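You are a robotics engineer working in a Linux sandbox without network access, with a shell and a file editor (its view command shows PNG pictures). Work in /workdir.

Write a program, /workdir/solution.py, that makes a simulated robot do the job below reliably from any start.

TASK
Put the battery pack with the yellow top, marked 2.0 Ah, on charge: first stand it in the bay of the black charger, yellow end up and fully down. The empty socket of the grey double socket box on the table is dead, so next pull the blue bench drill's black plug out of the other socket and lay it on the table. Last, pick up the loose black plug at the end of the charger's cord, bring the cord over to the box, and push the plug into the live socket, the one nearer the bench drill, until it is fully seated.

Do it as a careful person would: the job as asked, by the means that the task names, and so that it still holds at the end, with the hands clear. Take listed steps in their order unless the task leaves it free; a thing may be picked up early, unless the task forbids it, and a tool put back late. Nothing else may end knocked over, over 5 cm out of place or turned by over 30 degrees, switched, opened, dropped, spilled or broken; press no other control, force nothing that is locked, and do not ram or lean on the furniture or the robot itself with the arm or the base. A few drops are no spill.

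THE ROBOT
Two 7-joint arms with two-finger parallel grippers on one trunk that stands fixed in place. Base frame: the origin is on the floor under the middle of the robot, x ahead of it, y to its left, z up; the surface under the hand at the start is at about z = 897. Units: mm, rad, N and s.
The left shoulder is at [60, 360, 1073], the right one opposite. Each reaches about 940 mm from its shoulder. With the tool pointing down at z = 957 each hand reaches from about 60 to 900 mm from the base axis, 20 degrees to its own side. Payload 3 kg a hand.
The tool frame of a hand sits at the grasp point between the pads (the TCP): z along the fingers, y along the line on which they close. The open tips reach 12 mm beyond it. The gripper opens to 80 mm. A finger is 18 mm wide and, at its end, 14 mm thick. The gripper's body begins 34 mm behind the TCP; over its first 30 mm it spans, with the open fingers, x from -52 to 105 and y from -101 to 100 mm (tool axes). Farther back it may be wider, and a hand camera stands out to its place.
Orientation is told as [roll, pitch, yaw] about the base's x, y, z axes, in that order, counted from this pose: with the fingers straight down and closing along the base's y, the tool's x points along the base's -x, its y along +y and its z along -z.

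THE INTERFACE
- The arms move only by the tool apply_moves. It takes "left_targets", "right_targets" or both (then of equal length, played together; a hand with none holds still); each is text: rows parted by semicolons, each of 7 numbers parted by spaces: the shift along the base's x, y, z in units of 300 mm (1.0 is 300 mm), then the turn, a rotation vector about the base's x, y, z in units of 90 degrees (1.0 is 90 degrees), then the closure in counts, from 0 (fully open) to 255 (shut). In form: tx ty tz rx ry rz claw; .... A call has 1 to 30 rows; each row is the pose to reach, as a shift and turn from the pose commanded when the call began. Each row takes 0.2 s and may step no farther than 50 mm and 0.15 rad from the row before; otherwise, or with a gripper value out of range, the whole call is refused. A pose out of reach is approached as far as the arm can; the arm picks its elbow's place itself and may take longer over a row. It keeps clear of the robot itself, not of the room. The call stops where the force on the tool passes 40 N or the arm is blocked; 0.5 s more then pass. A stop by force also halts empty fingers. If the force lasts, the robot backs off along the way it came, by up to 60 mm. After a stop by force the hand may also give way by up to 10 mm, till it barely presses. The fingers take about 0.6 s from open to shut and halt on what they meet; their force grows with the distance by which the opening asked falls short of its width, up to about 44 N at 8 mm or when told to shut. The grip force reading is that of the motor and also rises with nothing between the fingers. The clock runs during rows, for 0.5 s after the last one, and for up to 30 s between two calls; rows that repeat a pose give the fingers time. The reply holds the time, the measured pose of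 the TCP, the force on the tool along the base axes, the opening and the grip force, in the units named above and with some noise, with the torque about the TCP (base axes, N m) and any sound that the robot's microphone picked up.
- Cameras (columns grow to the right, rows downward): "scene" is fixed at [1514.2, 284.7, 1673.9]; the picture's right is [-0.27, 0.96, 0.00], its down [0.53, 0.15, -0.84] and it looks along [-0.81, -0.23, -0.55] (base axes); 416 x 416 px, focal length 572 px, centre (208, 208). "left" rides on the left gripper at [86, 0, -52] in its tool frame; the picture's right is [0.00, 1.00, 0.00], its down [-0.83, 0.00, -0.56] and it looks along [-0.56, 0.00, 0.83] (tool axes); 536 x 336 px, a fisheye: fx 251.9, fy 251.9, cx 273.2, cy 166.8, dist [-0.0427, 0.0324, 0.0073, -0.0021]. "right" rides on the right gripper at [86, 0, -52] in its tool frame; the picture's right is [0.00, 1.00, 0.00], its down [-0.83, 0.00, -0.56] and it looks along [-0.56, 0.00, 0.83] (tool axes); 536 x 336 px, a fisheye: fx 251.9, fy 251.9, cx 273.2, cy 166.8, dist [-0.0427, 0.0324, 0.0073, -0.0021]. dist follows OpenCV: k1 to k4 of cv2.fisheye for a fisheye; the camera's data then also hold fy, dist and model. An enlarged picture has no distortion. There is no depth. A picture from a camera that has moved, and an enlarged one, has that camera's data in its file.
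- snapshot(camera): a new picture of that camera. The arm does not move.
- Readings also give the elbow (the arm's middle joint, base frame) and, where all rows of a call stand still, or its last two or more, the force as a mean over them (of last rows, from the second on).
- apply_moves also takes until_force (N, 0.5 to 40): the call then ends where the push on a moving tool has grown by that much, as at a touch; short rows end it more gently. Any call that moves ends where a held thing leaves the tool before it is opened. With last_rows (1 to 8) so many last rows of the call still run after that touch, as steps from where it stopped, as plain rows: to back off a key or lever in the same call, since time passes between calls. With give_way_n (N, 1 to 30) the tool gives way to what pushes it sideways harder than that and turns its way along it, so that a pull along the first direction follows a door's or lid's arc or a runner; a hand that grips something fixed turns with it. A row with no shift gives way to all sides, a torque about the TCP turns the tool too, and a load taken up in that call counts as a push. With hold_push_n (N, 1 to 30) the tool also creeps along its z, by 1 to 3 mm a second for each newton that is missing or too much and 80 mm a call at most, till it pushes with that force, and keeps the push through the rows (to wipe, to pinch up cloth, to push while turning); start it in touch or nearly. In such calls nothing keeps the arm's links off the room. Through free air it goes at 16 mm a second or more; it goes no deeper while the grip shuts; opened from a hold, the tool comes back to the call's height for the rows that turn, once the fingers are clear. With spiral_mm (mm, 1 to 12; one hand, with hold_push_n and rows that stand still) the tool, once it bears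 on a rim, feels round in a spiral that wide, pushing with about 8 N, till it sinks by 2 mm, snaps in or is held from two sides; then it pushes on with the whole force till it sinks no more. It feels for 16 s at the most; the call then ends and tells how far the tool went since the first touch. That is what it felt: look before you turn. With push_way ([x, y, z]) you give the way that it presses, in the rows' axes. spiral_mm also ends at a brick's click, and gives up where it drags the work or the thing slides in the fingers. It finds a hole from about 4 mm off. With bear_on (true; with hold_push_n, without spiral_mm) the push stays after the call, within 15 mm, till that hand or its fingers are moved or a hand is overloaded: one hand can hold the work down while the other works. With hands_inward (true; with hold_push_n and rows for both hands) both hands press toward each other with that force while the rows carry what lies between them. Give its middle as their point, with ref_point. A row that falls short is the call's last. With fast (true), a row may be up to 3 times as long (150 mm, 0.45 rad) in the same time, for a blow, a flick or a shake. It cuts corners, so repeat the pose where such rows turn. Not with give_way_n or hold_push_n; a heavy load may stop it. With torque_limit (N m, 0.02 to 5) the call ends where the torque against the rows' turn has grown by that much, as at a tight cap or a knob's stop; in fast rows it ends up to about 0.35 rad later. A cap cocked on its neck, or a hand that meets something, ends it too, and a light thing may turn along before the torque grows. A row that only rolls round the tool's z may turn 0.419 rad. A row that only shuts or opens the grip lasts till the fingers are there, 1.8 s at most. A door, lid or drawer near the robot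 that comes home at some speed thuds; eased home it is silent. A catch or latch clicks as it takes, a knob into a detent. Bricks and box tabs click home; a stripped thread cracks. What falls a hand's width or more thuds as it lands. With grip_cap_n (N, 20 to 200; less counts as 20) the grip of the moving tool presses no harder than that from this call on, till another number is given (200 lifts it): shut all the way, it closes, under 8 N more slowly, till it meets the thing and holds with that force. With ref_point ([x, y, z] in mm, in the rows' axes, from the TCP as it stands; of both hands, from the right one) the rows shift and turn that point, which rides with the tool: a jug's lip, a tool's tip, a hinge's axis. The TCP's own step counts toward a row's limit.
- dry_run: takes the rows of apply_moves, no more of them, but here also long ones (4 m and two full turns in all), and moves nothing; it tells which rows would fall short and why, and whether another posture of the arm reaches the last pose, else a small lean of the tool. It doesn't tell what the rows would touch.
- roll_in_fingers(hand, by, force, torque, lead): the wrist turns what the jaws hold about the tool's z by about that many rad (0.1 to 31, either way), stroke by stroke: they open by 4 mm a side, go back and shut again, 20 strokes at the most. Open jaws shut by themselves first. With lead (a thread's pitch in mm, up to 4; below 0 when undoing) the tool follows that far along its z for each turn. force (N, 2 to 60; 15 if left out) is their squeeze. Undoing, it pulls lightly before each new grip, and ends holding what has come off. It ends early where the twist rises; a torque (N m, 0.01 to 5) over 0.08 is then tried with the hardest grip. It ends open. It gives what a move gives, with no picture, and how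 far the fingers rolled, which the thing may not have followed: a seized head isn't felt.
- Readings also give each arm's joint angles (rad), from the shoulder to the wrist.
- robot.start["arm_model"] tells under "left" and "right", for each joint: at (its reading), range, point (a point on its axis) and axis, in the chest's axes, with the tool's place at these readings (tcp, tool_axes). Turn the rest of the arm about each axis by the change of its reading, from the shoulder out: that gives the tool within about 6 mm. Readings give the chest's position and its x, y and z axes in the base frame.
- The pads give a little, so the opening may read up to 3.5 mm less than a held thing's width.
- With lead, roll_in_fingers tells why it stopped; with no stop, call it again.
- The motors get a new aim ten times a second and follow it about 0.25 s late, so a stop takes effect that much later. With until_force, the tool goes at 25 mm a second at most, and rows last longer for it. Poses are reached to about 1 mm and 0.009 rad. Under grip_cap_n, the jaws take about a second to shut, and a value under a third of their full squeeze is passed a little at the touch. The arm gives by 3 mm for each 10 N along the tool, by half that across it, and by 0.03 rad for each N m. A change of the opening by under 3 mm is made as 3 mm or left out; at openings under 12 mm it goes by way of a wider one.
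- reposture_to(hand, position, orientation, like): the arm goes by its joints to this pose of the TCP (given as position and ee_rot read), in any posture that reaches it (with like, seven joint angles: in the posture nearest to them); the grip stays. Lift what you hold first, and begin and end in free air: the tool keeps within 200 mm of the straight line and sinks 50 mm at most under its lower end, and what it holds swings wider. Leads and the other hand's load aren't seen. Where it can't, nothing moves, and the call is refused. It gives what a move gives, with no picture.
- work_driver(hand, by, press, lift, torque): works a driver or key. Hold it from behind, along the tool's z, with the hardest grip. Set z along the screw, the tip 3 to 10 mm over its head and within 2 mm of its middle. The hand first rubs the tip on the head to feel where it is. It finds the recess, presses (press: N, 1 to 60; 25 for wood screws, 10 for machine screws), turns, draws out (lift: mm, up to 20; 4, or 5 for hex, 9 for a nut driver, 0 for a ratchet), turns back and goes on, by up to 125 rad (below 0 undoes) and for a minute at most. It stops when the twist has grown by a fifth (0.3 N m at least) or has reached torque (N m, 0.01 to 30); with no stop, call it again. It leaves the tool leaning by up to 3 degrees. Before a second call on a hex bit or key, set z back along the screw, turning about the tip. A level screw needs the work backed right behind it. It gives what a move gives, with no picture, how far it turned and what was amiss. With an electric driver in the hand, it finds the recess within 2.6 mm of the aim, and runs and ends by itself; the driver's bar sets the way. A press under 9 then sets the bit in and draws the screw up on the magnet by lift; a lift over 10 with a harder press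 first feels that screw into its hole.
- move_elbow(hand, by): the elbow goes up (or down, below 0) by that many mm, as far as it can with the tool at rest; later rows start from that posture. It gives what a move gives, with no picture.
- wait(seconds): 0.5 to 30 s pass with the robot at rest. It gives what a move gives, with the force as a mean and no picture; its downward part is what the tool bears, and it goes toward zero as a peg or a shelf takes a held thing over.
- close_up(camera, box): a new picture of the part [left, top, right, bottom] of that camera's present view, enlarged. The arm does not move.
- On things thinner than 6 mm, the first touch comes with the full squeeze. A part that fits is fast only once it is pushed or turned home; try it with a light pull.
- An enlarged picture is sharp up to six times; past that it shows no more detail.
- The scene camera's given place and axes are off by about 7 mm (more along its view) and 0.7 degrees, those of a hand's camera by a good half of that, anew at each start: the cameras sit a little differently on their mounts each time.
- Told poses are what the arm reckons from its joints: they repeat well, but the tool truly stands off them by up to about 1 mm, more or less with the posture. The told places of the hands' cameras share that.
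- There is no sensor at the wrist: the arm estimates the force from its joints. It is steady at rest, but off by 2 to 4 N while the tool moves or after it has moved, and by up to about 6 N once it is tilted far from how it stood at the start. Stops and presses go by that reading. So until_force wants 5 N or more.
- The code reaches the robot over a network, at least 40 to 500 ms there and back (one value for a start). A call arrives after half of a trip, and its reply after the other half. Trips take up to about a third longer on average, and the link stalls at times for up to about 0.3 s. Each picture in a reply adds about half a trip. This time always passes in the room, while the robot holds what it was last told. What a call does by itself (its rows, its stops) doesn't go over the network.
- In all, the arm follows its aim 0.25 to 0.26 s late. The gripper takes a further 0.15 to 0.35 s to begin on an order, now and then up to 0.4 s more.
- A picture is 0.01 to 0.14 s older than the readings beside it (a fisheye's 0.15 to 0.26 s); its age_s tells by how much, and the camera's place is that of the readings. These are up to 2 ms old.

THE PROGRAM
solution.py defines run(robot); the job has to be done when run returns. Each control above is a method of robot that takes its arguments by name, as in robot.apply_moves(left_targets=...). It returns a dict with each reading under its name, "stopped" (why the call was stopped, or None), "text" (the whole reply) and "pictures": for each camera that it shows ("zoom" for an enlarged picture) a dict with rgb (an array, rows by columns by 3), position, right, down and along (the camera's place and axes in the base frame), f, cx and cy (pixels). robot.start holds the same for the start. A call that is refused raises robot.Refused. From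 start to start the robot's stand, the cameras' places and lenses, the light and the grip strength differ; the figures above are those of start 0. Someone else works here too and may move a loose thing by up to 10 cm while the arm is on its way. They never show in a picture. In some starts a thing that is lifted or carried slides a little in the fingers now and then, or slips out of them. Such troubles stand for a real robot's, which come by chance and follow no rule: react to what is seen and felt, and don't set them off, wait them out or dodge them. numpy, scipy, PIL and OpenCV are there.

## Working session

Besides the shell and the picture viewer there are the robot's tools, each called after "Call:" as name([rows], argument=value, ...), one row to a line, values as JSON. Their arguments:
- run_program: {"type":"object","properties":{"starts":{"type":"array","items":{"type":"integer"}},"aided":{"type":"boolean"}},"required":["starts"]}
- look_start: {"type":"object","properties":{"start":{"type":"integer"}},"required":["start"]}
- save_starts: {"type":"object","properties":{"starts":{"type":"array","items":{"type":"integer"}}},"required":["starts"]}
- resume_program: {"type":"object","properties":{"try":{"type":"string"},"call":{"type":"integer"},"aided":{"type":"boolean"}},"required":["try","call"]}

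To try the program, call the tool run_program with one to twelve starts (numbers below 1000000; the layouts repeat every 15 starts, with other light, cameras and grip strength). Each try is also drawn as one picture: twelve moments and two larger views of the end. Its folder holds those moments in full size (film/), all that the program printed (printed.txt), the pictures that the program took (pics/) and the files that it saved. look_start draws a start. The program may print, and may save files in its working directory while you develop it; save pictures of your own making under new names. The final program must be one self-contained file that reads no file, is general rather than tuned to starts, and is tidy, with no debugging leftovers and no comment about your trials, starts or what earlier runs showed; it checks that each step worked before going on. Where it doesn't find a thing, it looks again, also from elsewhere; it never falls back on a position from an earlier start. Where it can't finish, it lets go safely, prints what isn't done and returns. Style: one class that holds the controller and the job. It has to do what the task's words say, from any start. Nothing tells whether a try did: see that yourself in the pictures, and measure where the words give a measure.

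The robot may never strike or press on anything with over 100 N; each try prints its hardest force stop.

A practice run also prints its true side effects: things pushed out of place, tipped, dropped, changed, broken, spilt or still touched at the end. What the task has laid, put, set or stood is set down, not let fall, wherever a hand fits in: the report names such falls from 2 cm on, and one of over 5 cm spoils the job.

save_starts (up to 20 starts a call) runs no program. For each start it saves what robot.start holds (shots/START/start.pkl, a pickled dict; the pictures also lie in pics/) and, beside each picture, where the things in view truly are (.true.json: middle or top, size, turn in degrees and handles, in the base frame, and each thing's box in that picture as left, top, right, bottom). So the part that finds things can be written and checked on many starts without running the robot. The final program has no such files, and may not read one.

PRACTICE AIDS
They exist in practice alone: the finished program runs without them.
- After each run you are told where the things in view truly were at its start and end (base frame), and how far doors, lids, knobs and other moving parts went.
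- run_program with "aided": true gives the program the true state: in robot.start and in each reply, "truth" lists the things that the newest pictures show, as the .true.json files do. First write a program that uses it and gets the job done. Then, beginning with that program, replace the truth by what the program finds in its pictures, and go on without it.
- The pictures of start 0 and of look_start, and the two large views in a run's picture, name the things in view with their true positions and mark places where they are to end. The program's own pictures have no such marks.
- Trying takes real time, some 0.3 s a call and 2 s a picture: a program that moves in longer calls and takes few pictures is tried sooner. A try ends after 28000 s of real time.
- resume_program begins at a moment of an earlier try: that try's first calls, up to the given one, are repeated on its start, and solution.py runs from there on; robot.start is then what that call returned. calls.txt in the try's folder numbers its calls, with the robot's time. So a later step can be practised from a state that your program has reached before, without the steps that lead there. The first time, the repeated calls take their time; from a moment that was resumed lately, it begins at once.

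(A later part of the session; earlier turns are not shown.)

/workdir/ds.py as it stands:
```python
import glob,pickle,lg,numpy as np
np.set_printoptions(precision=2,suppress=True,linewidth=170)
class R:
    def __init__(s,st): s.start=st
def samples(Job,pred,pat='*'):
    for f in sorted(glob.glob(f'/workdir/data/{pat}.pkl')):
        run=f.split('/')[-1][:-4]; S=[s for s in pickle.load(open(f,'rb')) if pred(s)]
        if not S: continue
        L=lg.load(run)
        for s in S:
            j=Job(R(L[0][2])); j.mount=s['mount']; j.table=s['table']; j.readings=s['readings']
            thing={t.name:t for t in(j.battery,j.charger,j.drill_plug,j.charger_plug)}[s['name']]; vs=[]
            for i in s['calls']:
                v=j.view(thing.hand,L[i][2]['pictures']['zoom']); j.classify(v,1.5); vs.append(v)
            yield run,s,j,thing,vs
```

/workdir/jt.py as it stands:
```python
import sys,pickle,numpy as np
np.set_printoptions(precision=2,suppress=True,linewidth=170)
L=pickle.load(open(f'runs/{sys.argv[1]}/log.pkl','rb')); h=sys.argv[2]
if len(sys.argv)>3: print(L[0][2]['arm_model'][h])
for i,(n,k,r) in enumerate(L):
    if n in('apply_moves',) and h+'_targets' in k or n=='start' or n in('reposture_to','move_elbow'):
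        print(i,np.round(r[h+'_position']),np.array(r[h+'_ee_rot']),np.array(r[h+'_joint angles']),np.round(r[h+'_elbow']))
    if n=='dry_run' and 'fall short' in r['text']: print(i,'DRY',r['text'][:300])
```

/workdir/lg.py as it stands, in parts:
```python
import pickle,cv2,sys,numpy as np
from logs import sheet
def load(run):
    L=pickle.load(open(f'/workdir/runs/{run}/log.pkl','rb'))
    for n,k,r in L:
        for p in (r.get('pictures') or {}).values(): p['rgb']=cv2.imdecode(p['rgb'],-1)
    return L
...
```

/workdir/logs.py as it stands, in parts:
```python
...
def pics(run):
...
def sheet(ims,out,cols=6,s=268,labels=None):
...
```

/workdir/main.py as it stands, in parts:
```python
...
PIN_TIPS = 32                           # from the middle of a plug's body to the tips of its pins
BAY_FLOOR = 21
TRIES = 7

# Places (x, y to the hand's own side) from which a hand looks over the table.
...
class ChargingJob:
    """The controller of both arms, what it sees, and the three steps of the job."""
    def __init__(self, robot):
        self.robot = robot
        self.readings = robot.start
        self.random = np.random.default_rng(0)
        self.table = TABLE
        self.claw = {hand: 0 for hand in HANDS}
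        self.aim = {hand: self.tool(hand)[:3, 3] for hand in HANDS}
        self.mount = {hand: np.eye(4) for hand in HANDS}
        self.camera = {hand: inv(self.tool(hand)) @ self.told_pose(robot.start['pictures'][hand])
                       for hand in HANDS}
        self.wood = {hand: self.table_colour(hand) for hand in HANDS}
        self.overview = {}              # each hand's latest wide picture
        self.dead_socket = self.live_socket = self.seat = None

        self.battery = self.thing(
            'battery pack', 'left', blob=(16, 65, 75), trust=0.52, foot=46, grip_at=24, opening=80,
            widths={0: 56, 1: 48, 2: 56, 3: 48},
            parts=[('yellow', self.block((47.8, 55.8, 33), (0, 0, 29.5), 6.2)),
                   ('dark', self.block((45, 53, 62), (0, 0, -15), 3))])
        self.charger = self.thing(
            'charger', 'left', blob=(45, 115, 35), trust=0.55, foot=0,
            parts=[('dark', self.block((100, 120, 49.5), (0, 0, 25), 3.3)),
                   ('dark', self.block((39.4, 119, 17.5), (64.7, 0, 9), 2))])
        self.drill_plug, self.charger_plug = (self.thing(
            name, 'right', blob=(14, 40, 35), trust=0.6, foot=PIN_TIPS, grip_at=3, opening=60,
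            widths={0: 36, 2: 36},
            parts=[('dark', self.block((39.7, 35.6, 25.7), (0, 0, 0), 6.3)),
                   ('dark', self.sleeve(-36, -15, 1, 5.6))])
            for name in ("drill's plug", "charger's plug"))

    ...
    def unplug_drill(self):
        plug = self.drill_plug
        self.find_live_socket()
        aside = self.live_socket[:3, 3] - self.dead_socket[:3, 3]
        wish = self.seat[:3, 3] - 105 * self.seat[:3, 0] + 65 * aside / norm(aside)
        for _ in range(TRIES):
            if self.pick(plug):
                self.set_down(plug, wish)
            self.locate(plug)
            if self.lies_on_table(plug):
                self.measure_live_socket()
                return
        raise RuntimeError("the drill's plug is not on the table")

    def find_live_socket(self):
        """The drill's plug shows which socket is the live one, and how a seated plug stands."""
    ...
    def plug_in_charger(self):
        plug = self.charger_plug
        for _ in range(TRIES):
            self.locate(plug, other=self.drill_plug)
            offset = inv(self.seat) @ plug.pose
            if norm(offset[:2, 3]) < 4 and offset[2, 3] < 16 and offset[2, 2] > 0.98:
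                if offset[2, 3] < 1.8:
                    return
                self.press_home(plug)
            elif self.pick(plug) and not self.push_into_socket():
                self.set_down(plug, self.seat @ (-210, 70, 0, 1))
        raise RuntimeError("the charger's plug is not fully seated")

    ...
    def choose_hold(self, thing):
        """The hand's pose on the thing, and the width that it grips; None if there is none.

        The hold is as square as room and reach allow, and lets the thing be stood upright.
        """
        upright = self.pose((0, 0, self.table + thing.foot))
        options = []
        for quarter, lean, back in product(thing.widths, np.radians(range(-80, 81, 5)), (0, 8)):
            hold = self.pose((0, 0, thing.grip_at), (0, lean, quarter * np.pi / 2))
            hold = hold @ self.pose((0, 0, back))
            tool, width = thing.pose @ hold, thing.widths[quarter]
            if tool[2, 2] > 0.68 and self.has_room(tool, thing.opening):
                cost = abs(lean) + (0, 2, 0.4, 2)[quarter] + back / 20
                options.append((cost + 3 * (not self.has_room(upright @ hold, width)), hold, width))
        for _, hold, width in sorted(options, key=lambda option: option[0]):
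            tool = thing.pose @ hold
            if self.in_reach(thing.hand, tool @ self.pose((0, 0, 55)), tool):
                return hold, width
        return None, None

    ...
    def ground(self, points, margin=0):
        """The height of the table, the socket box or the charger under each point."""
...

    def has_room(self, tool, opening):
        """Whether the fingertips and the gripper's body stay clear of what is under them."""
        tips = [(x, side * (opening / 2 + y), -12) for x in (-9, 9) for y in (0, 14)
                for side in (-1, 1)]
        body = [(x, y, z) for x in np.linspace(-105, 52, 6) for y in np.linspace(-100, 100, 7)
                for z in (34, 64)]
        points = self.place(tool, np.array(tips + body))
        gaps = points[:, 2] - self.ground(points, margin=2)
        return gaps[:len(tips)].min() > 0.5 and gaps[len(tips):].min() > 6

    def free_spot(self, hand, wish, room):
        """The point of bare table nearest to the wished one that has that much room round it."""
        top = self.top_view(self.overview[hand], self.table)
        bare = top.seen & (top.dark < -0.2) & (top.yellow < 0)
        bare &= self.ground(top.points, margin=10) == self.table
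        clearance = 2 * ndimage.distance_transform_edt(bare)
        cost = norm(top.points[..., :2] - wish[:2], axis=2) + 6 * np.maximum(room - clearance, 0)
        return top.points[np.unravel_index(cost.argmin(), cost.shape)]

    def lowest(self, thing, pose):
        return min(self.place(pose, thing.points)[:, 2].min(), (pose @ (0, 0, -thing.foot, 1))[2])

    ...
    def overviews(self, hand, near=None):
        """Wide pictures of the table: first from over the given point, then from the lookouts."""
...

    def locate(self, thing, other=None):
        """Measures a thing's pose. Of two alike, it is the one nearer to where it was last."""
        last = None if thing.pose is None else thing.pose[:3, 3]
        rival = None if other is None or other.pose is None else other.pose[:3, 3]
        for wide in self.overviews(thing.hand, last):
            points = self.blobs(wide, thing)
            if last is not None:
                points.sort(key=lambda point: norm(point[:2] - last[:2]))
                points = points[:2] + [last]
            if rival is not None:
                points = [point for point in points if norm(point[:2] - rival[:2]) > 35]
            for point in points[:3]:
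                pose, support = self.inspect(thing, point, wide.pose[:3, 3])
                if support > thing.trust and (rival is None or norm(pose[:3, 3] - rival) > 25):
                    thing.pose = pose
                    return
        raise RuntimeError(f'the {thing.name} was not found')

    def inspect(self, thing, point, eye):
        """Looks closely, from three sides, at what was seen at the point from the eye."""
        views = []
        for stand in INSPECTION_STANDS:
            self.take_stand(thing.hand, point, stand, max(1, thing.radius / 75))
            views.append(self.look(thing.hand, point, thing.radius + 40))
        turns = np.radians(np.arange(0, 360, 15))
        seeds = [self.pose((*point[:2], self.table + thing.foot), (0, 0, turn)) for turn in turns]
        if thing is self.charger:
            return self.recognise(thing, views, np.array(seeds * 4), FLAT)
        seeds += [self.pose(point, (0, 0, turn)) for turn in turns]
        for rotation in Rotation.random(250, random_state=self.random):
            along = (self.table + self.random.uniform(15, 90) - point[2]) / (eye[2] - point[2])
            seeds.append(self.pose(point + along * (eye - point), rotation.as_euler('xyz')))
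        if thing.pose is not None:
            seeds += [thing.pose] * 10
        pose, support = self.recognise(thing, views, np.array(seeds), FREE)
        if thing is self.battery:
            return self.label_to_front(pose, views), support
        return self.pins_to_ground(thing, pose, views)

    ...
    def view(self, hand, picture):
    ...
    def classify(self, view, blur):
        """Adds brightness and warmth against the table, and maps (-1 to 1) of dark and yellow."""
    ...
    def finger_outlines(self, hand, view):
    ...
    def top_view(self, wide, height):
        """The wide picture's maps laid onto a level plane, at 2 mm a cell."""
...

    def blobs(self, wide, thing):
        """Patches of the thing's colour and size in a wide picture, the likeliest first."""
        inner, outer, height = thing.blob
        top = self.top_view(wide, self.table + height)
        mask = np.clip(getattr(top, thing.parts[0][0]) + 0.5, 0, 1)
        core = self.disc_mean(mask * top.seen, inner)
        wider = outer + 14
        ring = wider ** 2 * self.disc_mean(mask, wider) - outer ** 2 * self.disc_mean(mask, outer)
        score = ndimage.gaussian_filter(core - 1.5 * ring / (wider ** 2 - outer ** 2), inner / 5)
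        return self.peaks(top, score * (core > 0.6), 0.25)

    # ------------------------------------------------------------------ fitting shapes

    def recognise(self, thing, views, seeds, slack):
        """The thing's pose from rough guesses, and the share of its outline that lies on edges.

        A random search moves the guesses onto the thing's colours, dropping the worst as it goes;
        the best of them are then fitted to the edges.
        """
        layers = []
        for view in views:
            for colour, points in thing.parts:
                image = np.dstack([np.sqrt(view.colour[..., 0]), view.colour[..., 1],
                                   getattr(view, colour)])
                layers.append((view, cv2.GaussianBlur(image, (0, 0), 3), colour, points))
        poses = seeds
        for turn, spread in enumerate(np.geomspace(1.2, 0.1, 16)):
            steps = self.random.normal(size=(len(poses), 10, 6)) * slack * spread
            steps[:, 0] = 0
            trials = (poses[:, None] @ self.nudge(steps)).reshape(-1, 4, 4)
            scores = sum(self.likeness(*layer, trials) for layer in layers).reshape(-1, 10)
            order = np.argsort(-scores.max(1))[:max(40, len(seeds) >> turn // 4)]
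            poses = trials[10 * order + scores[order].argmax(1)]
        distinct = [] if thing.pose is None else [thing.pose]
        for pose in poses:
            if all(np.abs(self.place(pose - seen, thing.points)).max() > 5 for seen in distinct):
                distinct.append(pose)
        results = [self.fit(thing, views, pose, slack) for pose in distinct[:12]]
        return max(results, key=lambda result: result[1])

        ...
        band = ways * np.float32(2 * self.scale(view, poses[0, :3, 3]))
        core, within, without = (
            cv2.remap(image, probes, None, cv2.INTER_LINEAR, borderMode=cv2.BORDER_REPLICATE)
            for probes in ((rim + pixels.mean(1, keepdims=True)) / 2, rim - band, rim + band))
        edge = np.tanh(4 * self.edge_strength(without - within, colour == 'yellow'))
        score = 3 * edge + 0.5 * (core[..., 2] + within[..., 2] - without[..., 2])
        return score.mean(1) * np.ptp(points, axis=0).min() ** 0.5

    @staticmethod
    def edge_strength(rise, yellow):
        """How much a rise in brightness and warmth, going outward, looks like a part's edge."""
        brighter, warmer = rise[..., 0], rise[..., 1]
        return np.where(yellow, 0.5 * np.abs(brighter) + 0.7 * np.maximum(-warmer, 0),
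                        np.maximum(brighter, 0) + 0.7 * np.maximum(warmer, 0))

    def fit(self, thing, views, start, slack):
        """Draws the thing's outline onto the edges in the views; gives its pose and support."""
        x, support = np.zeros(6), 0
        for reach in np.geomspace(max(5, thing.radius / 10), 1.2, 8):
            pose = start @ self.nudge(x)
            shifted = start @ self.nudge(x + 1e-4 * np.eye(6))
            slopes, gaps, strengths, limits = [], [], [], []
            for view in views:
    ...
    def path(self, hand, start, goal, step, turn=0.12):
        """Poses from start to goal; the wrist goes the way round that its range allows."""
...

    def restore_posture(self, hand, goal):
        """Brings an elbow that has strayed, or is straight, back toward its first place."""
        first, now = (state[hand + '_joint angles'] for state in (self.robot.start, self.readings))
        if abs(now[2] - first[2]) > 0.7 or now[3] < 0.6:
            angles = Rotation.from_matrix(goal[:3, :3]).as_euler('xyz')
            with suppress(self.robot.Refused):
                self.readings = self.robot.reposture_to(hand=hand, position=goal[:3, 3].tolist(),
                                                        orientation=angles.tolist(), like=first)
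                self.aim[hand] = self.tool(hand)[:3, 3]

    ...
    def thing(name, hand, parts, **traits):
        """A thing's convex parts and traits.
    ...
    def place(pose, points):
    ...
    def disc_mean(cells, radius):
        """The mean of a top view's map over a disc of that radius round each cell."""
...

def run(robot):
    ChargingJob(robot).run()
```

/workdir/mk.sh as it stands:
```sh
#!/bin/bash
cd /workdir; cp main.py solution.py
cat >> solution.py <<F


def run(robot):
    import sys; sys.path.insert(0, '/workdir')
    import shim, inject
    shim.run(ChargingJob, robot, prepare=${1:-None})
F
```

```bash
cd /workdir; F='inspect|choose|lower |  \. |False|measure_hold'; awk '$1>=143' runs/017_start23/trace.txt | grep -E "$F" | grep -v "inspect charger 0" | cut -c1-130 | uniq -f2 | head -32; python - <<'E'
import lg,cv2,numpy as np
from logs import sheet
L=lg.load('017_start18'); S=[(i,r['pictures']['right']['rgb']) for i,(n,k,r) in enumerate(L) if n=='snapshot' and 215<i<360]
sheet([s[1] for s in S[:4]],'view/a.png',2,536,[s[0] for s in S[:4]])
E
```

```text
 143  189.2 choose_hold [0.0, 0.0, 24.0] [0, -45, 90] w48
 151  209.5 measure_hold True 0.75 [-18.2, 0.2, -17.1] [-46, 0, -90] ERR [0.6, -0.1, 0.7] tilt 89 yaw 99.0
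 151  209.5 lower_into_bay False
 152  209.5 choose_resting_pose [463.4, 327.2, 943.3] [0, 0, 0]
 154  209.5    . left [470.3, 383.2, 1027.5] op 29.6 the held thing left the tool; the commanded p | None
 156  217.2 measure_hold False 0.75 
 181  247.8 inspect battery pack 0.96 [548.3, 379.2, 919.4] [179, 89, -175] ERR [-0.7, -0.8, -1.6] tilt 89 yaw 95.0
 182  247.8 choose_hold [0.0, 0.0, 24.0] [0, -45, 0] w56
 190  269.3 measure_hold True 0.69 [-18.8, -0.1, -16.8] [0, 42, 0] ERR [-1.2, -0.6, 1.3] tilt 89 yaw 96.0
 190  269.3 lower_into_bay False
 191  269.3 choose_resting_pose [445.6, 318.1, 943.3] [0, 0, 0]
 194  274.2 measure_hold True 0.74 [-18.4, -0.1, -17.2] [0, 42, 0] ERR [-0.6, -0.1, -1.5] tilt 2 yaw 89.0
 196  276.2    . left [447.3, 317.9, 967.2] op 55.8 the force on the tool changed by as much as w | None
 196  282.2 lower -1.2
 397  349.7 inspect battery pack 0.87 [448.1, 316.5, 942.7] [-1, -2, -1] ERR [1.1, -1.5, -0.3] tilt 0 yaw 89.0
 415  349.7 choose_hold [0.0, 0.0, 24.0] [0, -30, 0] w56
 424  368.8 measure_hold True 0.58 [-14.7, -0.0, -19.1] [0, 34, 0] ERR [-1.4, -0.5, -0.9] tilt 0 yaw 89.0
 424  368.8 lower_into_bay False
 425  368.8 choose_resting_pose [522.6, 410.7, 943.3] [0, 0, 1]
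 428  372.4 measure_hold True 0.65 [-14.8, 0.0, -19.4] [0, 34, 0] ERR [-1.0, -1.3, -0.2] tilt 3 yaw 91.0
 430  374.3    . left [523.9, 410.5, 968.9] op 55.8 the force on the tool changed by as much as w | None
 430  379.4 lower 1.3
 520  412.2 inspect battery pack 0.66 [527.6, 411.4, 942.3] [1, -3, 2] ERR [2.6, 0.4, -0.7] tilt 0 yaw 91.0
 538  412.2 choose_hold [0.0, 0.0, 24.0] [0, -30, 0] w56
 544  426.7 still_there False 0.65 ERR [4.5, 1.1, -0.5] tilt 0 yaw 91.0
 545  429.2 pick False
 578  461.5 inspect battery pack 0.84 [525.0, 410.4, 943.3] [0, 0, 1] ERR [-0.0, -0.6, 0.3] tilt 0 yaw 91.0
 579  461.5 choose_hold [0.0, 0.0, 24.0] [0, 0, 0] w56
 587  479.6 measure_hold True 0.80 [-2.0, -0.2, -51.8] [0, 0, 0] ERR [0.8, -1.0, 0.0] tilt 0 yaw 92.0
 589  479.6    . left [598.2, 280.7, 1058.4] op 1.6 the held thing left the tool; the commanded p | None
 591  486.6 measure_hold False 0.80 
 591  486.6 lower_into_bay False
```

View /workdir/view/a.png

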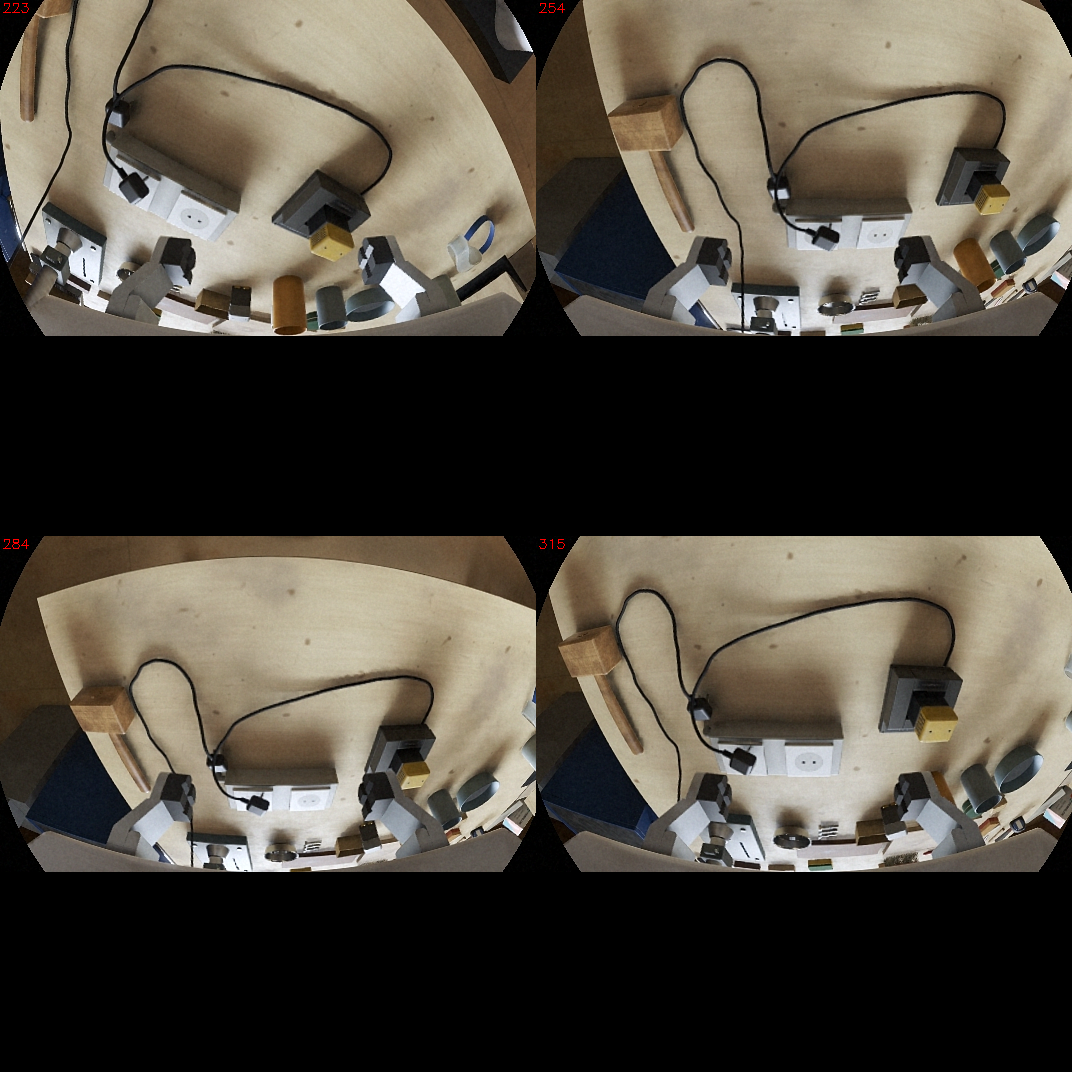

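```bash
cd /workdir; cat > /tmp/d.py <<'E'
import sys; sys.path.insert(0,'/workdir')
from ds import *; from main import *
L=lg.load('017_start18'); j=ChargingJob(R(L[0][2])); j.table=897.5
j.peaks=lambda top,score,least:[(np.round(top.points[k][:2]).tolist(),round(float(score[k]),2)) for k in sorted(map(tuple,np.argwhere((score == ndimage.maximum_filter(score, 21)) & (score > least))),key=lambda k:-score[k])]
for i in (223,254,284,315):
    j.readings=[r for n,k,r in L[:i] if n in('apply_moves','reposture_to')][-1]
    v=j.view('right',L[i][2]['pictures']['right']); j.classify(v,.6); v.hidden=j.finger_outlines('right',v)
    print(i,j.blobs(v,j.charger_plug))
E
python /tmp/d.py; python jt.py 017_start23 left | awk '$1>=190 && $1<=425' | cut -c1-175 | uniq -f1 -w 60| head -30
```

```text
223 [([530.0, 144.0], 0.5), ([772.0, -376.0], 0.46), ([672.0, -186.0], 0.4), ([730.0, 8.0], 0.39), ([728.0, 114.0], 0.38), ([834.0, -142.0], 0.37)]
254 [([538.0, -409.0], 0.75), ([674.0, -197.0], 0.47), ([730.0, -5.0], 0.47), ([528.0, 131.0], 0.44), ([728.0, 103.0], 0.38), ([622.0, 103.0], 0.26), ([830.0, -541.0], 0.25)]
284 [([534.0, -410.0], 0.62), ([516.0, 134.0], 0.44), ([724.0, 4.0], 0.39), ([328.0, 206.0], 0.38), ([668.0, -188.0], 0.36), ([610.0, 108.0], 0.26)]
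315 [([534.0, -400.0], 0.65), ([532.0, 148.0], 0.51), ([834.0, -156.0], 0.43), ([732.0, 10.0], 0.43), ([554.0, -336.0], 0.43), ([730.0, 124.0], 0.41), ([704.0, 218.0], 0.36), ([668.0, -388.0], 0.31), ([688.0, -198.0], 0.27), ([624.0, 118.0], 0.25)]
193 [ 449.  318. 1041.] [ 0.   -0.72 -0.01] [ 0.16 -0.63 -0.27  2.99 -1.03  0.09  0.88] [ -58.  401. 1375.]
195 [ 448.  318. 1041.] [ 0.   -0.73 -0.01] [ 0.14 -0.63 -0.26  2.99 -1.06  0.07  0.91] [ -58.  397. 1375.]
196 [447. 318. 967.] [-0.   -0.74 -0.  ] [ 0.9  -0.67 -1.07  2.89 -2.04  0.42  1.62] [  14.  535. 1345.]
198 [ 417.  318. 1000.] [-0.   -0.74 -0.  ] [ 0.41 -0.67 -0.61  3.   -1.75  0.21  1.44] [ -53.  461. 1362.]
200 [ 417.  319. 1075.] [-0.01 -0.74 -0.  ] [-0.75 -0.73  0.48  2.73 -2.07 -0.57  2.09] [ -29.  225. 1357.]
201 [ 419.  319. 1076.] [-0.   -0.74 -0.01] [-0.74 -0.72  0.47  2.73 -2.07 -0.56  2.07] [ -28.  228. 1359.]
203 DRY left hand would fall short: row 1, 2, 3 (row 1: joint 6, 7 at its end (1 is at the shoulder); short by 44.0 mm and 0.401 rad; another posture of the arm reaches the la
211 [ 420.  319. 1081.] [-0.01 -0.76 -0.01] [-0.74 -0.73  0.46  2.72 -2.07 -0.57  2.07] [ -30.  228. 1358.]
214 DRY left hand would fall short: row 1, 2 (row 1: joint 6, 7 at its end (1 is at the shoulder); short by 112.0 mm and 0.384 rad; another posture of the arm reaches the last
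222 [ 420.  319. 1080.] [-0.01 -0.75 -0.01] [-0.74 -0.72  0.46  2.72 -2.07 -0.57  2.06] [ -29.  230. 1359.]
224 DRY left hand would fall short: row 1, 2 (row 1: joint 6, 7 at its end (1 is at the shoulder); short by 101.0 mm and 0.489 rad; another posture of the arm reaches the last
232 [ 420.  320. 1080.] [-0.01 -0.75 -0.01] [-0.74 -0.72  0.46  2.72 -2.07 -0.57  2.06] [ -29.  230. 1359.]
234 DRY left hand would fall short: row 1, 2, 3 (row 1: joint 6, 7 at its end (1 is at the shoulder); short by 48.0 mm and 0.349 rad; another posture of the arm reaches the la
242 [ 420.  322. 1078.] [-0.01 -0.72 -0.09] [-0.67 -0.64  0.39  2.68 -2.16 -0.57  2.06] [ -21.  257. 1372.]
244 DRY left hand would fall short: row 1, 2 (row 1: joint 6, 7 at its end (1 is at the shoulder); short by 127.0 mm and 0.367 rad; another posture of the arm reaches the last
252 [ 420.  322. 1077.] [-0.01 -0.71 -0.09] [-0.68 -0.64  0.4   2.67 -2.17 -0.57  2.07] [ -19.  256. 1372.]
254 DRY left hand would fall short: row 1, 2 (row 1: joint 6, 7 at its end (1 is at the shoulder); short by 112.0 mm and 0.506 rad; another posture of the arm reaches the last
262 [ 421.  322. 1078.] [-0.01 -0.71 -0.09] [-0.68 -0.64  0.4   2.67 -2.17 -0.57  2.07] [ -19.  256. 1372.]
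264 [ 421.  321. 1076.] [-0.01 -0.71 -0.09] [-0.67 -0.63  0.4   2.68 -2.17 -0.57  2.07] [ -18.  256. 1373.]
266 DRY left hand would fall short: row 1, 2, 3 (row 1: joint 6, 7 at its end (1 is at the shoulder); short by 45.0 mm and 0.384 rad; another posture of the arm reaches the la
274 [ 422.  322. 1080.] [-0.01 -0.71 -0.09] [-0.68 -0.64  0.41  2.66 -2.17 -0.58  2.08] [ -18.  254. 1372.]
277 DRY left hand would fall short: row 1, 2 (row 1: joint 6, 7 at its end (1 is at the shoulder); short by 113.0 mm and 0.367 rad; another posture of the arm reaches the last
285 [ 422.  322. 1080.] [-0.01 -0.71 -0.09] [-0.68 -0.64  0.41  2.66 -2.17 -0.58  2.08] [ -18.  254. 1372.]
287 DRY left hand would fall short: row 1, 2 (row 1: joint 6, 7 at its end (1 is at the shoulder); short by 102.0 mm and 0.506 rad; another posture of the arm reaches the last
295 [ 422.  322. 1080.] [-0.01 -0.71 -0.09] [-0.68 -0.64  0.41  2.67 -2.17 -0.58  2.08] [ -18.  255. 1372.]
297 DRY left hand would fall short: row 1, 2, 3 (row 1: joint 6, 7 at its end (1 is at the shoulder); short by 118.0 mm and 0.244 rad; another posture of the arm reaches the l
305 [ 425.  331. 1079.] [-0.01 -0.7  -0.1 ] [-0.65 -0.59  0.36  2.64 -2.22 -0.57  2.08] [ -11.  270. 1379.]
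307 DRY left hand would fall short: row 1, 2, 3 (row 1: joint 6, 7 at its end (1 is at the shoulder); short by 136.0 mm and 0.244 rad; no clear posture reaches the last pose f
314 DRY left hand would fall short: row 1, 2 (row 1: joint 6, 7 at its end (1 is at the shoulder); short by 142.0 mm and 0.419 rad; another posture of the arm reaches the last
315 [ 427.  333. 1079.] [-0.01 -0.7  -0.1 ] [-0.65 -0.58  0.35  2.63 -2.22 -0.57  2.07] [  -8.  272. 1380.]
```

```bash
cd /workdir; python - <<'E'
s=open('main.py').read()
def rep(a,b):
    global s
    assert s.count(a)==1,(a,s.count(a))
    s=s.replace(a,b)
def between(a,b,new):
    global s
    i=s.index(a); k=s.index(b,i); s=s[:i]+new+s[k:]
rep("foot=46, grip_at=24","foot=46, grip_at=18")
between("        for quarter, lean, back in product(","        for _, hold, width in sorted(options",'''        for (quarter, width), lean, back in product(
                thing.widths.items(), np.radians(range(-80, 81, 5)), (0, 0.125, 0.25)):
            hold = self.pose((0, 0, thing.grip_at), (0, lean, quarter * np.pi / 2))
            hold = hold @ self.pose((0, 0, back * width))
            tool = thing.pose @ hold
            clear_of_palm = self.place(inv(hold), thing.points)[:, 2].max() < PALM - 4
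            if tool[2, 2] > 0.68 and clear_of_palm and self.has_room(tool, thing.opening):
                cost = abs(lean) + (0, 2, 0.4, 2)[quarter] + 2 * back
                options.append((cost + 3 * (not self.has_room(upright @ hold, width)), hold, width))
''')
rep("BAY_FLOOR = 21\n","BAY_FLOOR = 21\nPALM = 34                               # from the grasp point back to the gripper's body\n")
between("    def has_room(","    def free_spot(",'''    def has_room(self, tool, opening):
        """Whether the fingers, on their way in, and the gripper's body clear what is under them."""
        fingers = [(x, side * (opening / 2 + y), z)
                   for x, y, z, side in product((-9, 9), (0, 14), (-12, 3, 18, PALM), (-1, 1))]
        body = list(product(np.linspace(-105, 52, 6), np.linspace(-100, 100, 7), (PALM, PALM + 30)))
        points = self.place(tool, np.array(fingers + body))
        gaps = points[:, 2] - self.ground(points, margin=2)
        return gaps[:len(fingers)].min() > 0.5 and gaps[len(fingers):].min() > 6

''')
between("    def locate(","    def inspect(",'''    def locate(self, thing, twin=None):
        """Measures a thing's pose, trying the likeliest places first and passing over its twin."""
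        last = None if thing.pose is None else thing.pose[:3, 3]
        tried = [] if twin is None else [twin.pose[:3, 3]] * 2

        def odds(place):
            score, point = place
            score -= 0.3 * sum(norm(point[:2] - old[:2]) < 40 for old in tried)
            return score if last is None else score - norm(point[:2] - last[:2]) / 600

        for wide in self.overviews(thing.hand, last):
            places = self.blobs(wide, thing) + ([] if last is None else [(0.4, last)])
            for _, point in sorted(places, key=odds, reverse=True)[:2]:
                tried.append(point)
                pose, support = self.inspect(thing, point, wide.pose[:3, 3])
                if support > thing.trust and (twin is None or self.gap(thing, pose, twin.pose) > 45):
                    thing.pose = pose
                    return
        raise RuntimeError(f'the {thing.name} was not found')

''')
rep("if all(np.abs(self.place(pose - seen, thing.points)).max() > 5 for seen in distinct):","if all(self.gap(thing, pose, seen) > 6 for seen in distinct):")
rep("""    def lowest(self, thing, pose):""",'''    def gap(self, thing, pose, other):
        """How far the thing moves at the most from one pose to the other."""
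        return norm(self.place(pose - other, thing.points), axis=1).max()

    def lowest(self, thing, pose):''')
between("    def blobs(","    # ------------------------------------------------------------------ fitting",'''    def blobs(self, wide, thing):
        """Patches of the thing's colour and size in a wide picture, each with its score."""
        inner, outer, height = thing.blob
        top = self.top_view(wide, self.table + height)
        scores = []
        for leniency in (0, 0.5):
            mask = np.clip(getattr(top, thing.parts[0][0]) + leniency, 0, 1)
            core = self.disc_sum(mask * top.seen, inner) / inner ** 2
            ring = self.disc_sum(mask, outer + 14) - self.disc_sum(mask, outer)
            contrast = core - 1.5 * ring / ((outer + 14) ** 2 - outer ** 2)
            scores.append(ndimage.gaussian_filter(contrast, inner / 5) * (core > 0.6))
        score = np.maximum(*scores)
        peaks = (score == ndimage.maximum_filter(score, 21)) & (score > 0.25)
        return list(zip(score[peaks], top.points[peaks]))

''')
between("    @staticmethod\n    def disc_mean(","\ndef run(robot)",'''    @staticmethod
    def disc_sum(cells, radius):
        """The mean of a top view's map over a disc round each cell, times the radius squared."""
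        disc = cv2.getStructuringElement(cv2.MORPH_ELLIPSE, (radius // 2 * 2 + 1,) * 2)
        return cv2.filter2D(cells.astype(np.float32), -1, radius ** 2 / disc.sum() * disc)

''')
rep("""        self.find_live_socket()
        aside""","""        self.find_live_socket()
        self.locate(self.charger_plug, twin=plug)
        aside""")
rep("""            self.locate(plug)
            if self.lies_on_table""","""            self.locate(plug, twin=self.charger_plug)
            if self.lies_on_table""")
rep("self.locate(plug, other=self.drill_plug)","self.locate(plug, twin=self.drill_plug)")
between("    def restore_posture(","            angles = Rotation",'''    def restore_posture(self, hand, goal):
        """Brings an arm that is stuck, or whose elbow or wrist has strayed, to its first posture."""
        first, now = (state[hand + '_joint angles'] for state in (self.robot.start, self.readings))
        strayed = abs(now[2] - first[2]) > 0.7 or abs(now[4] - first[4]) > 1.2
        if strayed or norm(self.tool(hand)[:3, 3] - goal[:3, 3]) > 10:
''')
open('main.py','w').write(s)
E
cat > t12.py <<'E'
# ranking of the true thing among blobs, over logged wide pictures
import sys,glob
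from ds import *; from main import *; import shim
res={}
for run in sys.argv[1:]:
  L=lg.load(run); j=ChargingJob(R(L[0][2])); j.table=897.5; T={}
  for i,(n,k,r) in enumerate(L):
    for t in r.get('truth') or []:
        if not(t['name']=='battery pack' and t['centre'][0]>940): T[t['name']]=t
    if n in('apply_moves','reposture_to'): j.readings=r
    if n!='snapshot' or i<30: continue
    h=k['camera']; v=j.view(h,r['pictures'][h]); j.classify(v,.6); v.hidden=j.finger_outlines(h,v)
    for th in ((j.battery,j.charger) if h=='left' else (j.drill_plug,j.charger_plug)):
        B=j.blobs(v,th)
        def dist(name,p,dz):
            c=np.array(T[name]['centre'])+(0,0,dz); e=v.pose[:3,3]; c=e+(c-e)*(p[2]-e[2])/(c[2]-e[2]); return norm(c-p)
        nm=shim.NAMES[th.name]
        if nm not in T: continue
        names=[n for n in('drill plug','charger plug') if n in T] if h=='right' else [nm]
        true=[s for s,p in B if dist(nm,p,10)<45]; false=[s for s,p in B if all(dist(n,p,10)>45 for n in names)]
        res.setdefault((th.name,'high' if T[nm]['centre'][2]>945 else 'low'),[]).append((max(true,default=0),max(false,default=0)))
for k,v in res.items():
    v=np.array(v); print(k,len(v),'missed',(v[:,0]==0).sum(),'true pct',np.percentile(v[v[:,0]>0,0],[0,10,50]),'false pct',np.percentile(v[:,1],[50,90,100]),'outranked',((v[:,0]<v[:,1])&(v[:,0]>0)).sum())
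E
python t12.py 017_start18 017_start19 017_start20 017_start21 017_start22 017_start23 014_start24 014_start25 014_start26 010_start1 010_start2 010_start3 010_start4 010_start5 010_start6
```

```text
('battery pack', 'low') 67 missed 7 true pct [0.7  0.72 0.95] false pct [0. 0. 0.] outranked 0
('charger', 'low') 98 missed 7 true pct [0.35 0.7  0.84] false pct [0.52 0.64 0.79] outranked 2
('battery pack', 'high') 31 missed 1 true pct [0.82 0.87 0.93] false pct [0. 0. 0.] outranked 0
("drill's plug", 'high') 18 missed 0 true pct [0.82 0.85 0.88] false pct [0.48 0.65 0.77] outranked 0
("charger's plug", 'low') 58 missed 0 true pct [0.28 0.84 0.91] false pct [0.41 0.64 0.77] outranked 1
("drill's plug", 'low') 62 missed 0 true pct [0.47 0.58 0.78] false pct [0.41 0.65 0.76] outranked 9
("charger's plug", 'high') 22 missed 2 true pct [0.72 0.82 0.9 ] false pct [0.44 0.67 0.75] outranked 2
```

```bash
cd /workdir; cat > inject.json <<'E'
{"18":{"tries":9,"drop_c":[[0.8],[0.9],[0.95]]},
 "24":{"drop_b":[[0.7]]},
 "21":{"drop_c":[[0.85]],"drop_b":[[0.1,0,50,0]]},
 "23":{"drop_c":[[0.5,60,0,0]],"drop_b":[[0.1,40,0,0]]},
 "25":{"drop_b":[[0.85]],"lean_d":-15},
 "26":{"drop_b":[[0.62]],"lean_c":18}}
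E
./mk.sh inject.prepare; awk 'length>100{print FILENAME": "FNR}' main.py
```

```text
main.py: 330
main.py: 338
main.py: 450
main.py: 714
main.py: 848
main.py: 859
```

Call:
run_program(starts=[18,21,23,24,25,26], aided=true)

```text
start 18: the program ran to its end; ended at 680 s after 425 calls; force stops 0; side effects: none; picture: runs/018_start18/film.png
truly, at the start (base frame, mm): battery pack middle [510.0, 270.0, 943.0], turned 90.0 degrees; charger bay top [680.0, 170.0, 918.0], turned 90.0 degrees; drill plug middle [800.0, -140.0, 955.0], turned -90.0 degrees; charger plug middle [533.0, -69.0, 919.0], turned 91.0 degrees; socket middle [800.0, -140.0, 940.0], turned 90.0 degrees; battery charger middle [697.0, 170.0, 922.0], turned 90.0 degrees; charger cord middle [536.0, 12.0, 905.0]; drill cord middle [770.0, -244.0, 966.0]; wooden mallet middle [690.0, -430.0, 927.0], turned -180.0 degrees
truly, at the end (base frame, mm): battery pack middle [681.0, 170.0, 963.0], turned 90.0 degrees; charger bay top [680.0, 170.0, 918.0], turned 90.0 degrees; drill plug middle [705.0, -195.0, 919.0], turned -74.0 degrees; charger plug middle [800.0, -140.0, 955.0], turned -90.0 degrees; socket middle [800.0, -140.0, 940.0], turned 90.0 degrees; wooden mallet middle [690.0, -430.0, 927.0], turned -180.0 degrees; drill cord middle [729.0, -295.0, 968.0]; safety goggles middle [550.0, 650.0, 934.0], turned 90.0 degrees; battery charger middle [697.0, 170.0, 922.0], turned 90.0 degrees
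Done: the battery pack is on charge.

start 21: the program ran to its end; ended at 208 s after 116 calls; force stops 0; side effects: none; picture: runs/018_start21/film.png
truly, at the start (base frame, mm): battery pack middle [510.0, 270.0, 943.0], turned 90.0 degrees; charger bay top [680.0, 170.0, 918.0], turned 90.0 degrees; drill plug middle [800.0, -140.0, 955.0], turned -90.0 degrees; charger plug middle [533.0, -69.0, 919.0], turned 91.0 degrees; socket middle [800.0, -140.0, 940.0], turned 90.0 degrees; drill cord middle [770.0, -245.0, 966.0]; wooden mallet middle [690.0, -430.0, 927.0], turned 180.0 degrees; battery charger middle [697.0, 170.0, 922.0], turned 90.0 degrees; charger cord middle [536.0, 12.0, 905.0]
truly, at the end (base frame, mm): battery pack middle [551.0, 263.0, 921.0], turned 88.0 degrees; charger bay top [680.0, 170.0, 918.0], turned 90.0 degrees; drill plug middle [800.0, -140.0, 955.0], turned -90.0 degrees; charger plug middle [533.0, -69.0, 919.0], turned 91.0 degrees; socket middle [800.0, -140.0, 940.0], turned 90.0 degrees; wooden mallet middle [690.0, -430.0, 927.0], turned 180.0 degrees; drill cord middle [770.0, -245.0, 966.0]; battery charger middle [697.0, 170.0, 922.0], turned 90.0 degrees; safety goggles middle [550.0, 650.0, 934.0], turned 90.0 degrees
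Stopped: there is no place to set the battery pack down. Not done: stand the battery pack in the charger; pull the drill's plug and lay it on the table; push the charger's plug into the live socket.

start 23: the program ran to its end; ended at 647 s after 437 calls; force stops 0; side effects: none; picture: runs/018_start23/film.png
truly, at the start (base frame, mm): battery pack middle [460.0, 320.0, 943.0], turned 90.0 degrees; charger bay top [630.0, 220.0, 918.0], turned 90.0 degrees; drill plug middle [750.0, -90.0, 955.0], turned -90.0 degrees; charger plug middle [483.0, -19.0, 919.0], turned 91.0 degrees; socket middle [750.0, -90.0, 940.0], turned 90.0 degrees; drill cord middle [720.0, -194.0, 966.0]; battery charger middle [647.0, 220.0, 922.0], turned 90.0 degrees; wooden mallet middle [640.0, -380.0, 927.0], turned -180.0 degrees; charger cord middle [486.0, 62.0, 905.0]
truly, at the end (base frame, mm): battery pack middle [631.0, 220.0, 963.0], turned 90.0 degrees; charger bay top [630.0, 220.0, 918.0], turned 90.0 degrees; drill plug middle [657.0, -142.0, 918.0], turned -91.0 degrees; charger plug middle [750.0, -90.0, 955.0], turned -90.0 degrees; socket middle [750.0, -90.0, 940.0], turned 90.0 degrees; wooden mallet middle [640.0, -380.0, 927.0], turned -180.0 degrees; drill cord middle [673.0, -223.0, 969.0]; battery charger middle [647.0, 220.0, 922.0], turned 90.0 degrees; charger cord middle [528.0, 56.0, 916.0]; safety goggles middle [500.0, 700.0, 934.0], turned 90.0 degrees
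Done: the battery pack is on charge.

start 24: the program ran to its end; ended at 325 s after 267 calls; force stops 0; side effects: none; picture: runs/018_start24/film.png
truly, at the start (base frame, mm): battery pack middle [510.0, 270.0, 943.0], turned 90.0 degrees; charger bay top [680.0, 170.0, 918.0], turned 90.0 degrees; drill plug middle [800.0, -140.0, 955.0], turned -90.0 degrees; charger plug middle [533.0, -69.0, 919.0], turned 91.0 degrees; socket middle [800.0, -140.0, 940.0], turned 90.0 degrees; battery charger middle [697.0, 170.0, 922.0], turned 90.0 degrees; charger cord middle [536.0, 12.0, 905.0]; drill cord middle [770.0, -244.0, 966.0]; wooden mallet middle [690.0, -430.0, 927.0], turned -180.0 degrees
truly, at the end (base frame, mm): battery pack middle [698.0, 278.0, 921.0], turned -115.0 degrees; charger bay top [680.0, 170.0, 918.0], turned 90.0 degrees; drill plug middle [800.0, -140.0, 955.0], turned -90.0 degrees; charger plug middle [533.0, -69.0, 919.0], turned 91.0 degrees; socket middle [800.0, -140.0, 940.0], turned 90.0 degrees; wooden mallet middle [690.0, -430.0, 927.0], turned -180.0 degrees; drill cord middle [770.0, -244.0, 966.0]; battery charger middle [697.0, 170.0, 922.0], turned 90.0 degrees; safety goggles middle [550.0, 650.0, 934.0], turned 90.0 degrees
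Stopped: the battery pack did not go down into the bay. Not done: stand the battery pack in the charger; pull the drill's plug and lay it on the table; push the charger's plug into the live socket.

start 25: the program ran to its end; ended at 389 s after 280 calls; force stops 0; side effects: none; picture: runs/018_start25/film.png
truly, at the start (base frame, mm): battery pack middle [460.0, 270.0, 943.0], turned 90.0 degrees; charger bay top [630.0, 170.0, 918.0], turned 90.0 degrees; drill plug middle [750.0, -140.0, 955.0], turned -90.0 degrees; charger plug middle [483.0, -69.0, 919.0], turned 91.0 degrees; socket middle [750.0, -140.0, 940.0], turned 90.0 degrees; drill cord middle [720.0, -245.0, 966.0]; wooden mallet middle [640.0, -430.0, 927.0], turned 180.0 degrees; battery charger middle [647.0, 170.0, 922.0], turned 90.0 degrees; charger cord middle [486.0, 12.0, 905.0]
truly, at the end (base frame, mm): battery pack middle [661.0, 167.0, 971.0], turned 63.0 degrees; charger bay top [630.0, 170.0, 918.0], turned 90.0 degrees; drill plug middle [750.0, -140.0, 955.0], turned -90.0 degrees; charger plug middle [483.0, -69.0, 919.0], turned 91.0 degrees; socket middle [750.0, -140.0, 940.0], turned 90.0 degrees; wooden mallet middle [640.0, -430.0, 927.0], turned 180.0 degrees; drill cord middle [720.0, -245.0, 966.0]; battery charger middle [647.0, 170.0, 922.0], turned 90.0 degrees; safety goggles middle [500.0, 650.0, 934.0], turned 90.0 degrees
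Stopped: there is no place to set the battery pack down. Not done: stand the battery pack in the charger; pull the drill's plug and lay it on the table; push the charger's plug into the live socket.

start 26: the program ran to its end; ended at 620 s after 346 calls; force stops 0; side effects: none; picture: runs/018_start26/film.png
truly, at the start (base frame, mm): battery pack middle [460.0, 320.0, 943.0], turned 90.0 degrees; charger bay top [630.0, 220.0, 918.0], turned 90.0 degrees; drill plug middle [750.0, -90.0, 955.0], turned -90.0 degrees; charger plug middle [483.0, -19.0, 919.0], turned 91.0 degrees; socket middle [750.0, -90.0, 940.0], turned 90.0 degrees; drill cord middle [720.0, -194.0, 966.0]; wooden mallet middle [640.0, -380.0, 927.0], turned -180.0 degrees; battery charger middle [647.0, 220.0, 922.0], turned 90.0 degrees; charger cord middle [486.0, 62.0, 905.0]
truly, at the end (base frame, mm): battery pack middle [629.0, 219.0, 963.0], turned 86.0 degrees; charger bay top [630.0, 220.0, 918.0], turned 90.0 degrees; drill plug middle [648.0, -149.0, 918.0], turned -85.0 degrees; charger plug middle [750.0, -90.0, 955.0], turned -90.0 degrees; socket middle [750.0, -90.0, 940.0], turned 90.0 degrees; wooden mallet middle [640.0, -380.0, 927.0], turned -180.0 degrees; drill cord middle [671.0, -236.0, 969.0]; battery charger middle [647.0, 220.0, 922.0], turned 90.0 degrees; charger cord middle [534.0, 49.0, 917.0]; safety goggles middle [500.0, 700.0, 934.0], turned 90.0 degrees
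Done: the battery pack is on charge.
```

```bash
cd /workdir; F='inspect|choose|lower |  \. |False|measure_hold'; for s in 21 24 25; do echo == $s; sed -n '/INJECTED/,$p' runs/018_start$s/trace.txt | grep -E "$F" | grep -v "inspect charger 0" | cut -c1-130 | uniq -f2 | head -12; done; echo == 26;  sed -n '/INJECTED/,/drill/p' runs/018_start26/trace.txt | grep -E "$F" | grep -v "inspect charger 0" | cut -c1-130 | uniq -f2 | tail -9; echo; grep -h "left the tool" runs/01[0-8]*/trace.txt | cut -c1-62
```

```text
== 21
  77  134.7 measure_hold False 0.90 
  77  134.7 lower_into_bay False
 101  168.0 inspect battery pack 0.76 [549.9, 262.8, 920.5] [46, 88, 44] ERR [-2.1, 0.8, -0.5] tilt 89 yaw 88.0
 102  168.0 choose_hold [0.0, 0.0, 18.0] [0, -75, 0] w56
 110  190.8 measure_hold True 0.69 [-15.7, 0.2, -5.1] [0, 76, 0] ERR [0.2, 0.2, -1.2] tilt 89 yaw 88.0
 110  190.8 lower_into_bay False
 110  190.8 can_place False
 111  190.8    . left [567.8, 262.0, 920.7] op 56.0 the force on the tool changed by as much as w | None
== 24
  79  100.0 measure_hold False 0.82 
  79  100.0 lower_into_bay False
 103  123.2 inspect battery pack 0.41 [721.2, 157.0, 929.4] [34, 37, -171] ERR [150.2, -36.0, 2.4] tilt 89 yaw 89.0
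 112  134.9 inspect battery pack 0.87 [570.2, 193.3, 927.5] [-90, 76, 89] ERR [-0.8, 0.3, 0.5] tilt 89 yaw 89.0
 114  134.9 choose_hold [0.0, 0.0, 18.0] [0, 75, 180] w56
 122  153.2 measure_hold True 0.94 [16.9, -0.1, -4.2] [0, 74, -180] ERR [-1.3, -0.2, 0.6] tilt 89 yaw 89.0
 122  153.2 lower_into_bay False
 123  153.2 can_place False
 124  153.2 choose_resting_pose [633.3, 311.5, 942.6] [0, 0, -30]
 129  167.1 measure_hold True 0.72 [17.0, -0.3, -5.4] [0, 75, -180] ERR [0.3, 0.9, 1.0] tilt 1 yaw -120.0
 131  168.7    . left [633.5, 312.1, 997.7] op 55.9 the arm was blocked (forearm on something out | None
 131  171.4 lower 37.3
== 25
  77  131.7 measure_hold False 0.75 
  77  131.7 lower_into_bay False
 101  164.9 inspect battery pack 0.63 [659.0, 167.1, 970.2] [3, 89, -24] ERR [-2.0, 0.1, -0.8] tilt 89 yaw 63.0
 119  164.9 choose_hold [0.0, 0.0, 18.0] [0, -75, 0] w56
 124  186.8 still_there False 0.51 ERR [-2.0, 0.1, -1.4] tilt 89 yaw 63.0
 125  189.8 pick False
 150  225.3 inspect battery pack 0.62 [658.7, 167.2, 970.4] [25, 89, -2] ERR [-2.3, 0.2, -0.6] tilt 89 yaw 63.0
 168  225.3 choose_hold [0.0, 0.0, 18.0] [0, -75, 0] w56
 173  247.6 still_there False 0.50 ERR [-2.3, 0.1, -1.0] tilt 89 yaw 63.0
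 174  250.5 pick False
 199  285.9 inspect battery pack 0.61 [658.8, 167.1, 970.1] [31, 89, 5] ERR [-2.2, 0.1, -0.9] tilt 89 yaw 63.0
 217  285.9 choose_hold [0.0, 0.0, 18.0] [0, -75, 0] w56
== 26
 168  297.6 measure_hold True 0.45 [0.0, -0.1, -17.5] [0, 1, 0] ERR [5.5, -0.1, 23.3] tilt 1 yaw 85.0
 171  301.1    . left [630.8, 221.2, 1033.2] op 57.3 the force on the tool changed by as much as w | None
 171  302.9 lower 50.5
 173  304.8 measure_hold True 0.59 [-5.6, 1.0, -40.4] [0, 2, 0] ERR [1.3, 1.6, 0.1] tilt 1 yaw 85.0
 176  308.1 measure_hold True 0.66 [-5.5, 0.9, -40.5] [0, 2, 0] ERR [0.8, 1.8, 0.1] tilt 0 yaw 85.0
 179  311.5    . left [634.3, 220.3, 1004.6] op 57.3 the force on the tool changed by as much as w | None
 179  316.6 lower -1.3
 206  356.8 inspect battery pack 0.73 [628.7, 219.6, 964.5] [-1, 2, -4] ERR [-0.3, 0.6, 1.5] tilt 1 yaw 86.0
 219  378.8 inspect drill's plug 0.95 [750.4, -90.2, 963.6] [0, 0, 0] ERR [0.4, -0.3, -0.9] tilt 0 yaw -90.0

 170  221.0    . right [482.8, -31.2, 974.3] op 11.1 the held 
  68   88.0    . left [459.5, 319.6, 1020.6] op 20.7 the held 
 191  251.6    . right [714.7, -111.4, 1011.7] op 0.0 the held
  97  156.6    . left [545.0, 282.3, 1022.1] op 0.0 the held t
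 130  195.9    . right [765.0, -161.4, 1008.4] op 24.4 the hel
  69  112.5    . left [509.6, 270.3, 1039.6] op 2.6 the held t
 201  285.0    . right [576.5, 35.9, 992.6] op 0.0 the held th
 260  386.4    . right [662.7, -21.9, 1010.5] op 0.0 the held 
 365  547.8    . right [575.7, 27.3, 986.8] op 11.1 the held t
  69  112.0    . left [509.1, 270.4, 1039.4] op 45.8 the held 
 154  209.5    . left [470.3, 383.2, 1027.5] op 29.6 the held 
 589  479.6    . left [598.2, 280.7, 1058.4] op 1.6 the held t
  70   93.5    . left [471.6, 312.0, 1033.7] op 0.0 the held t
```

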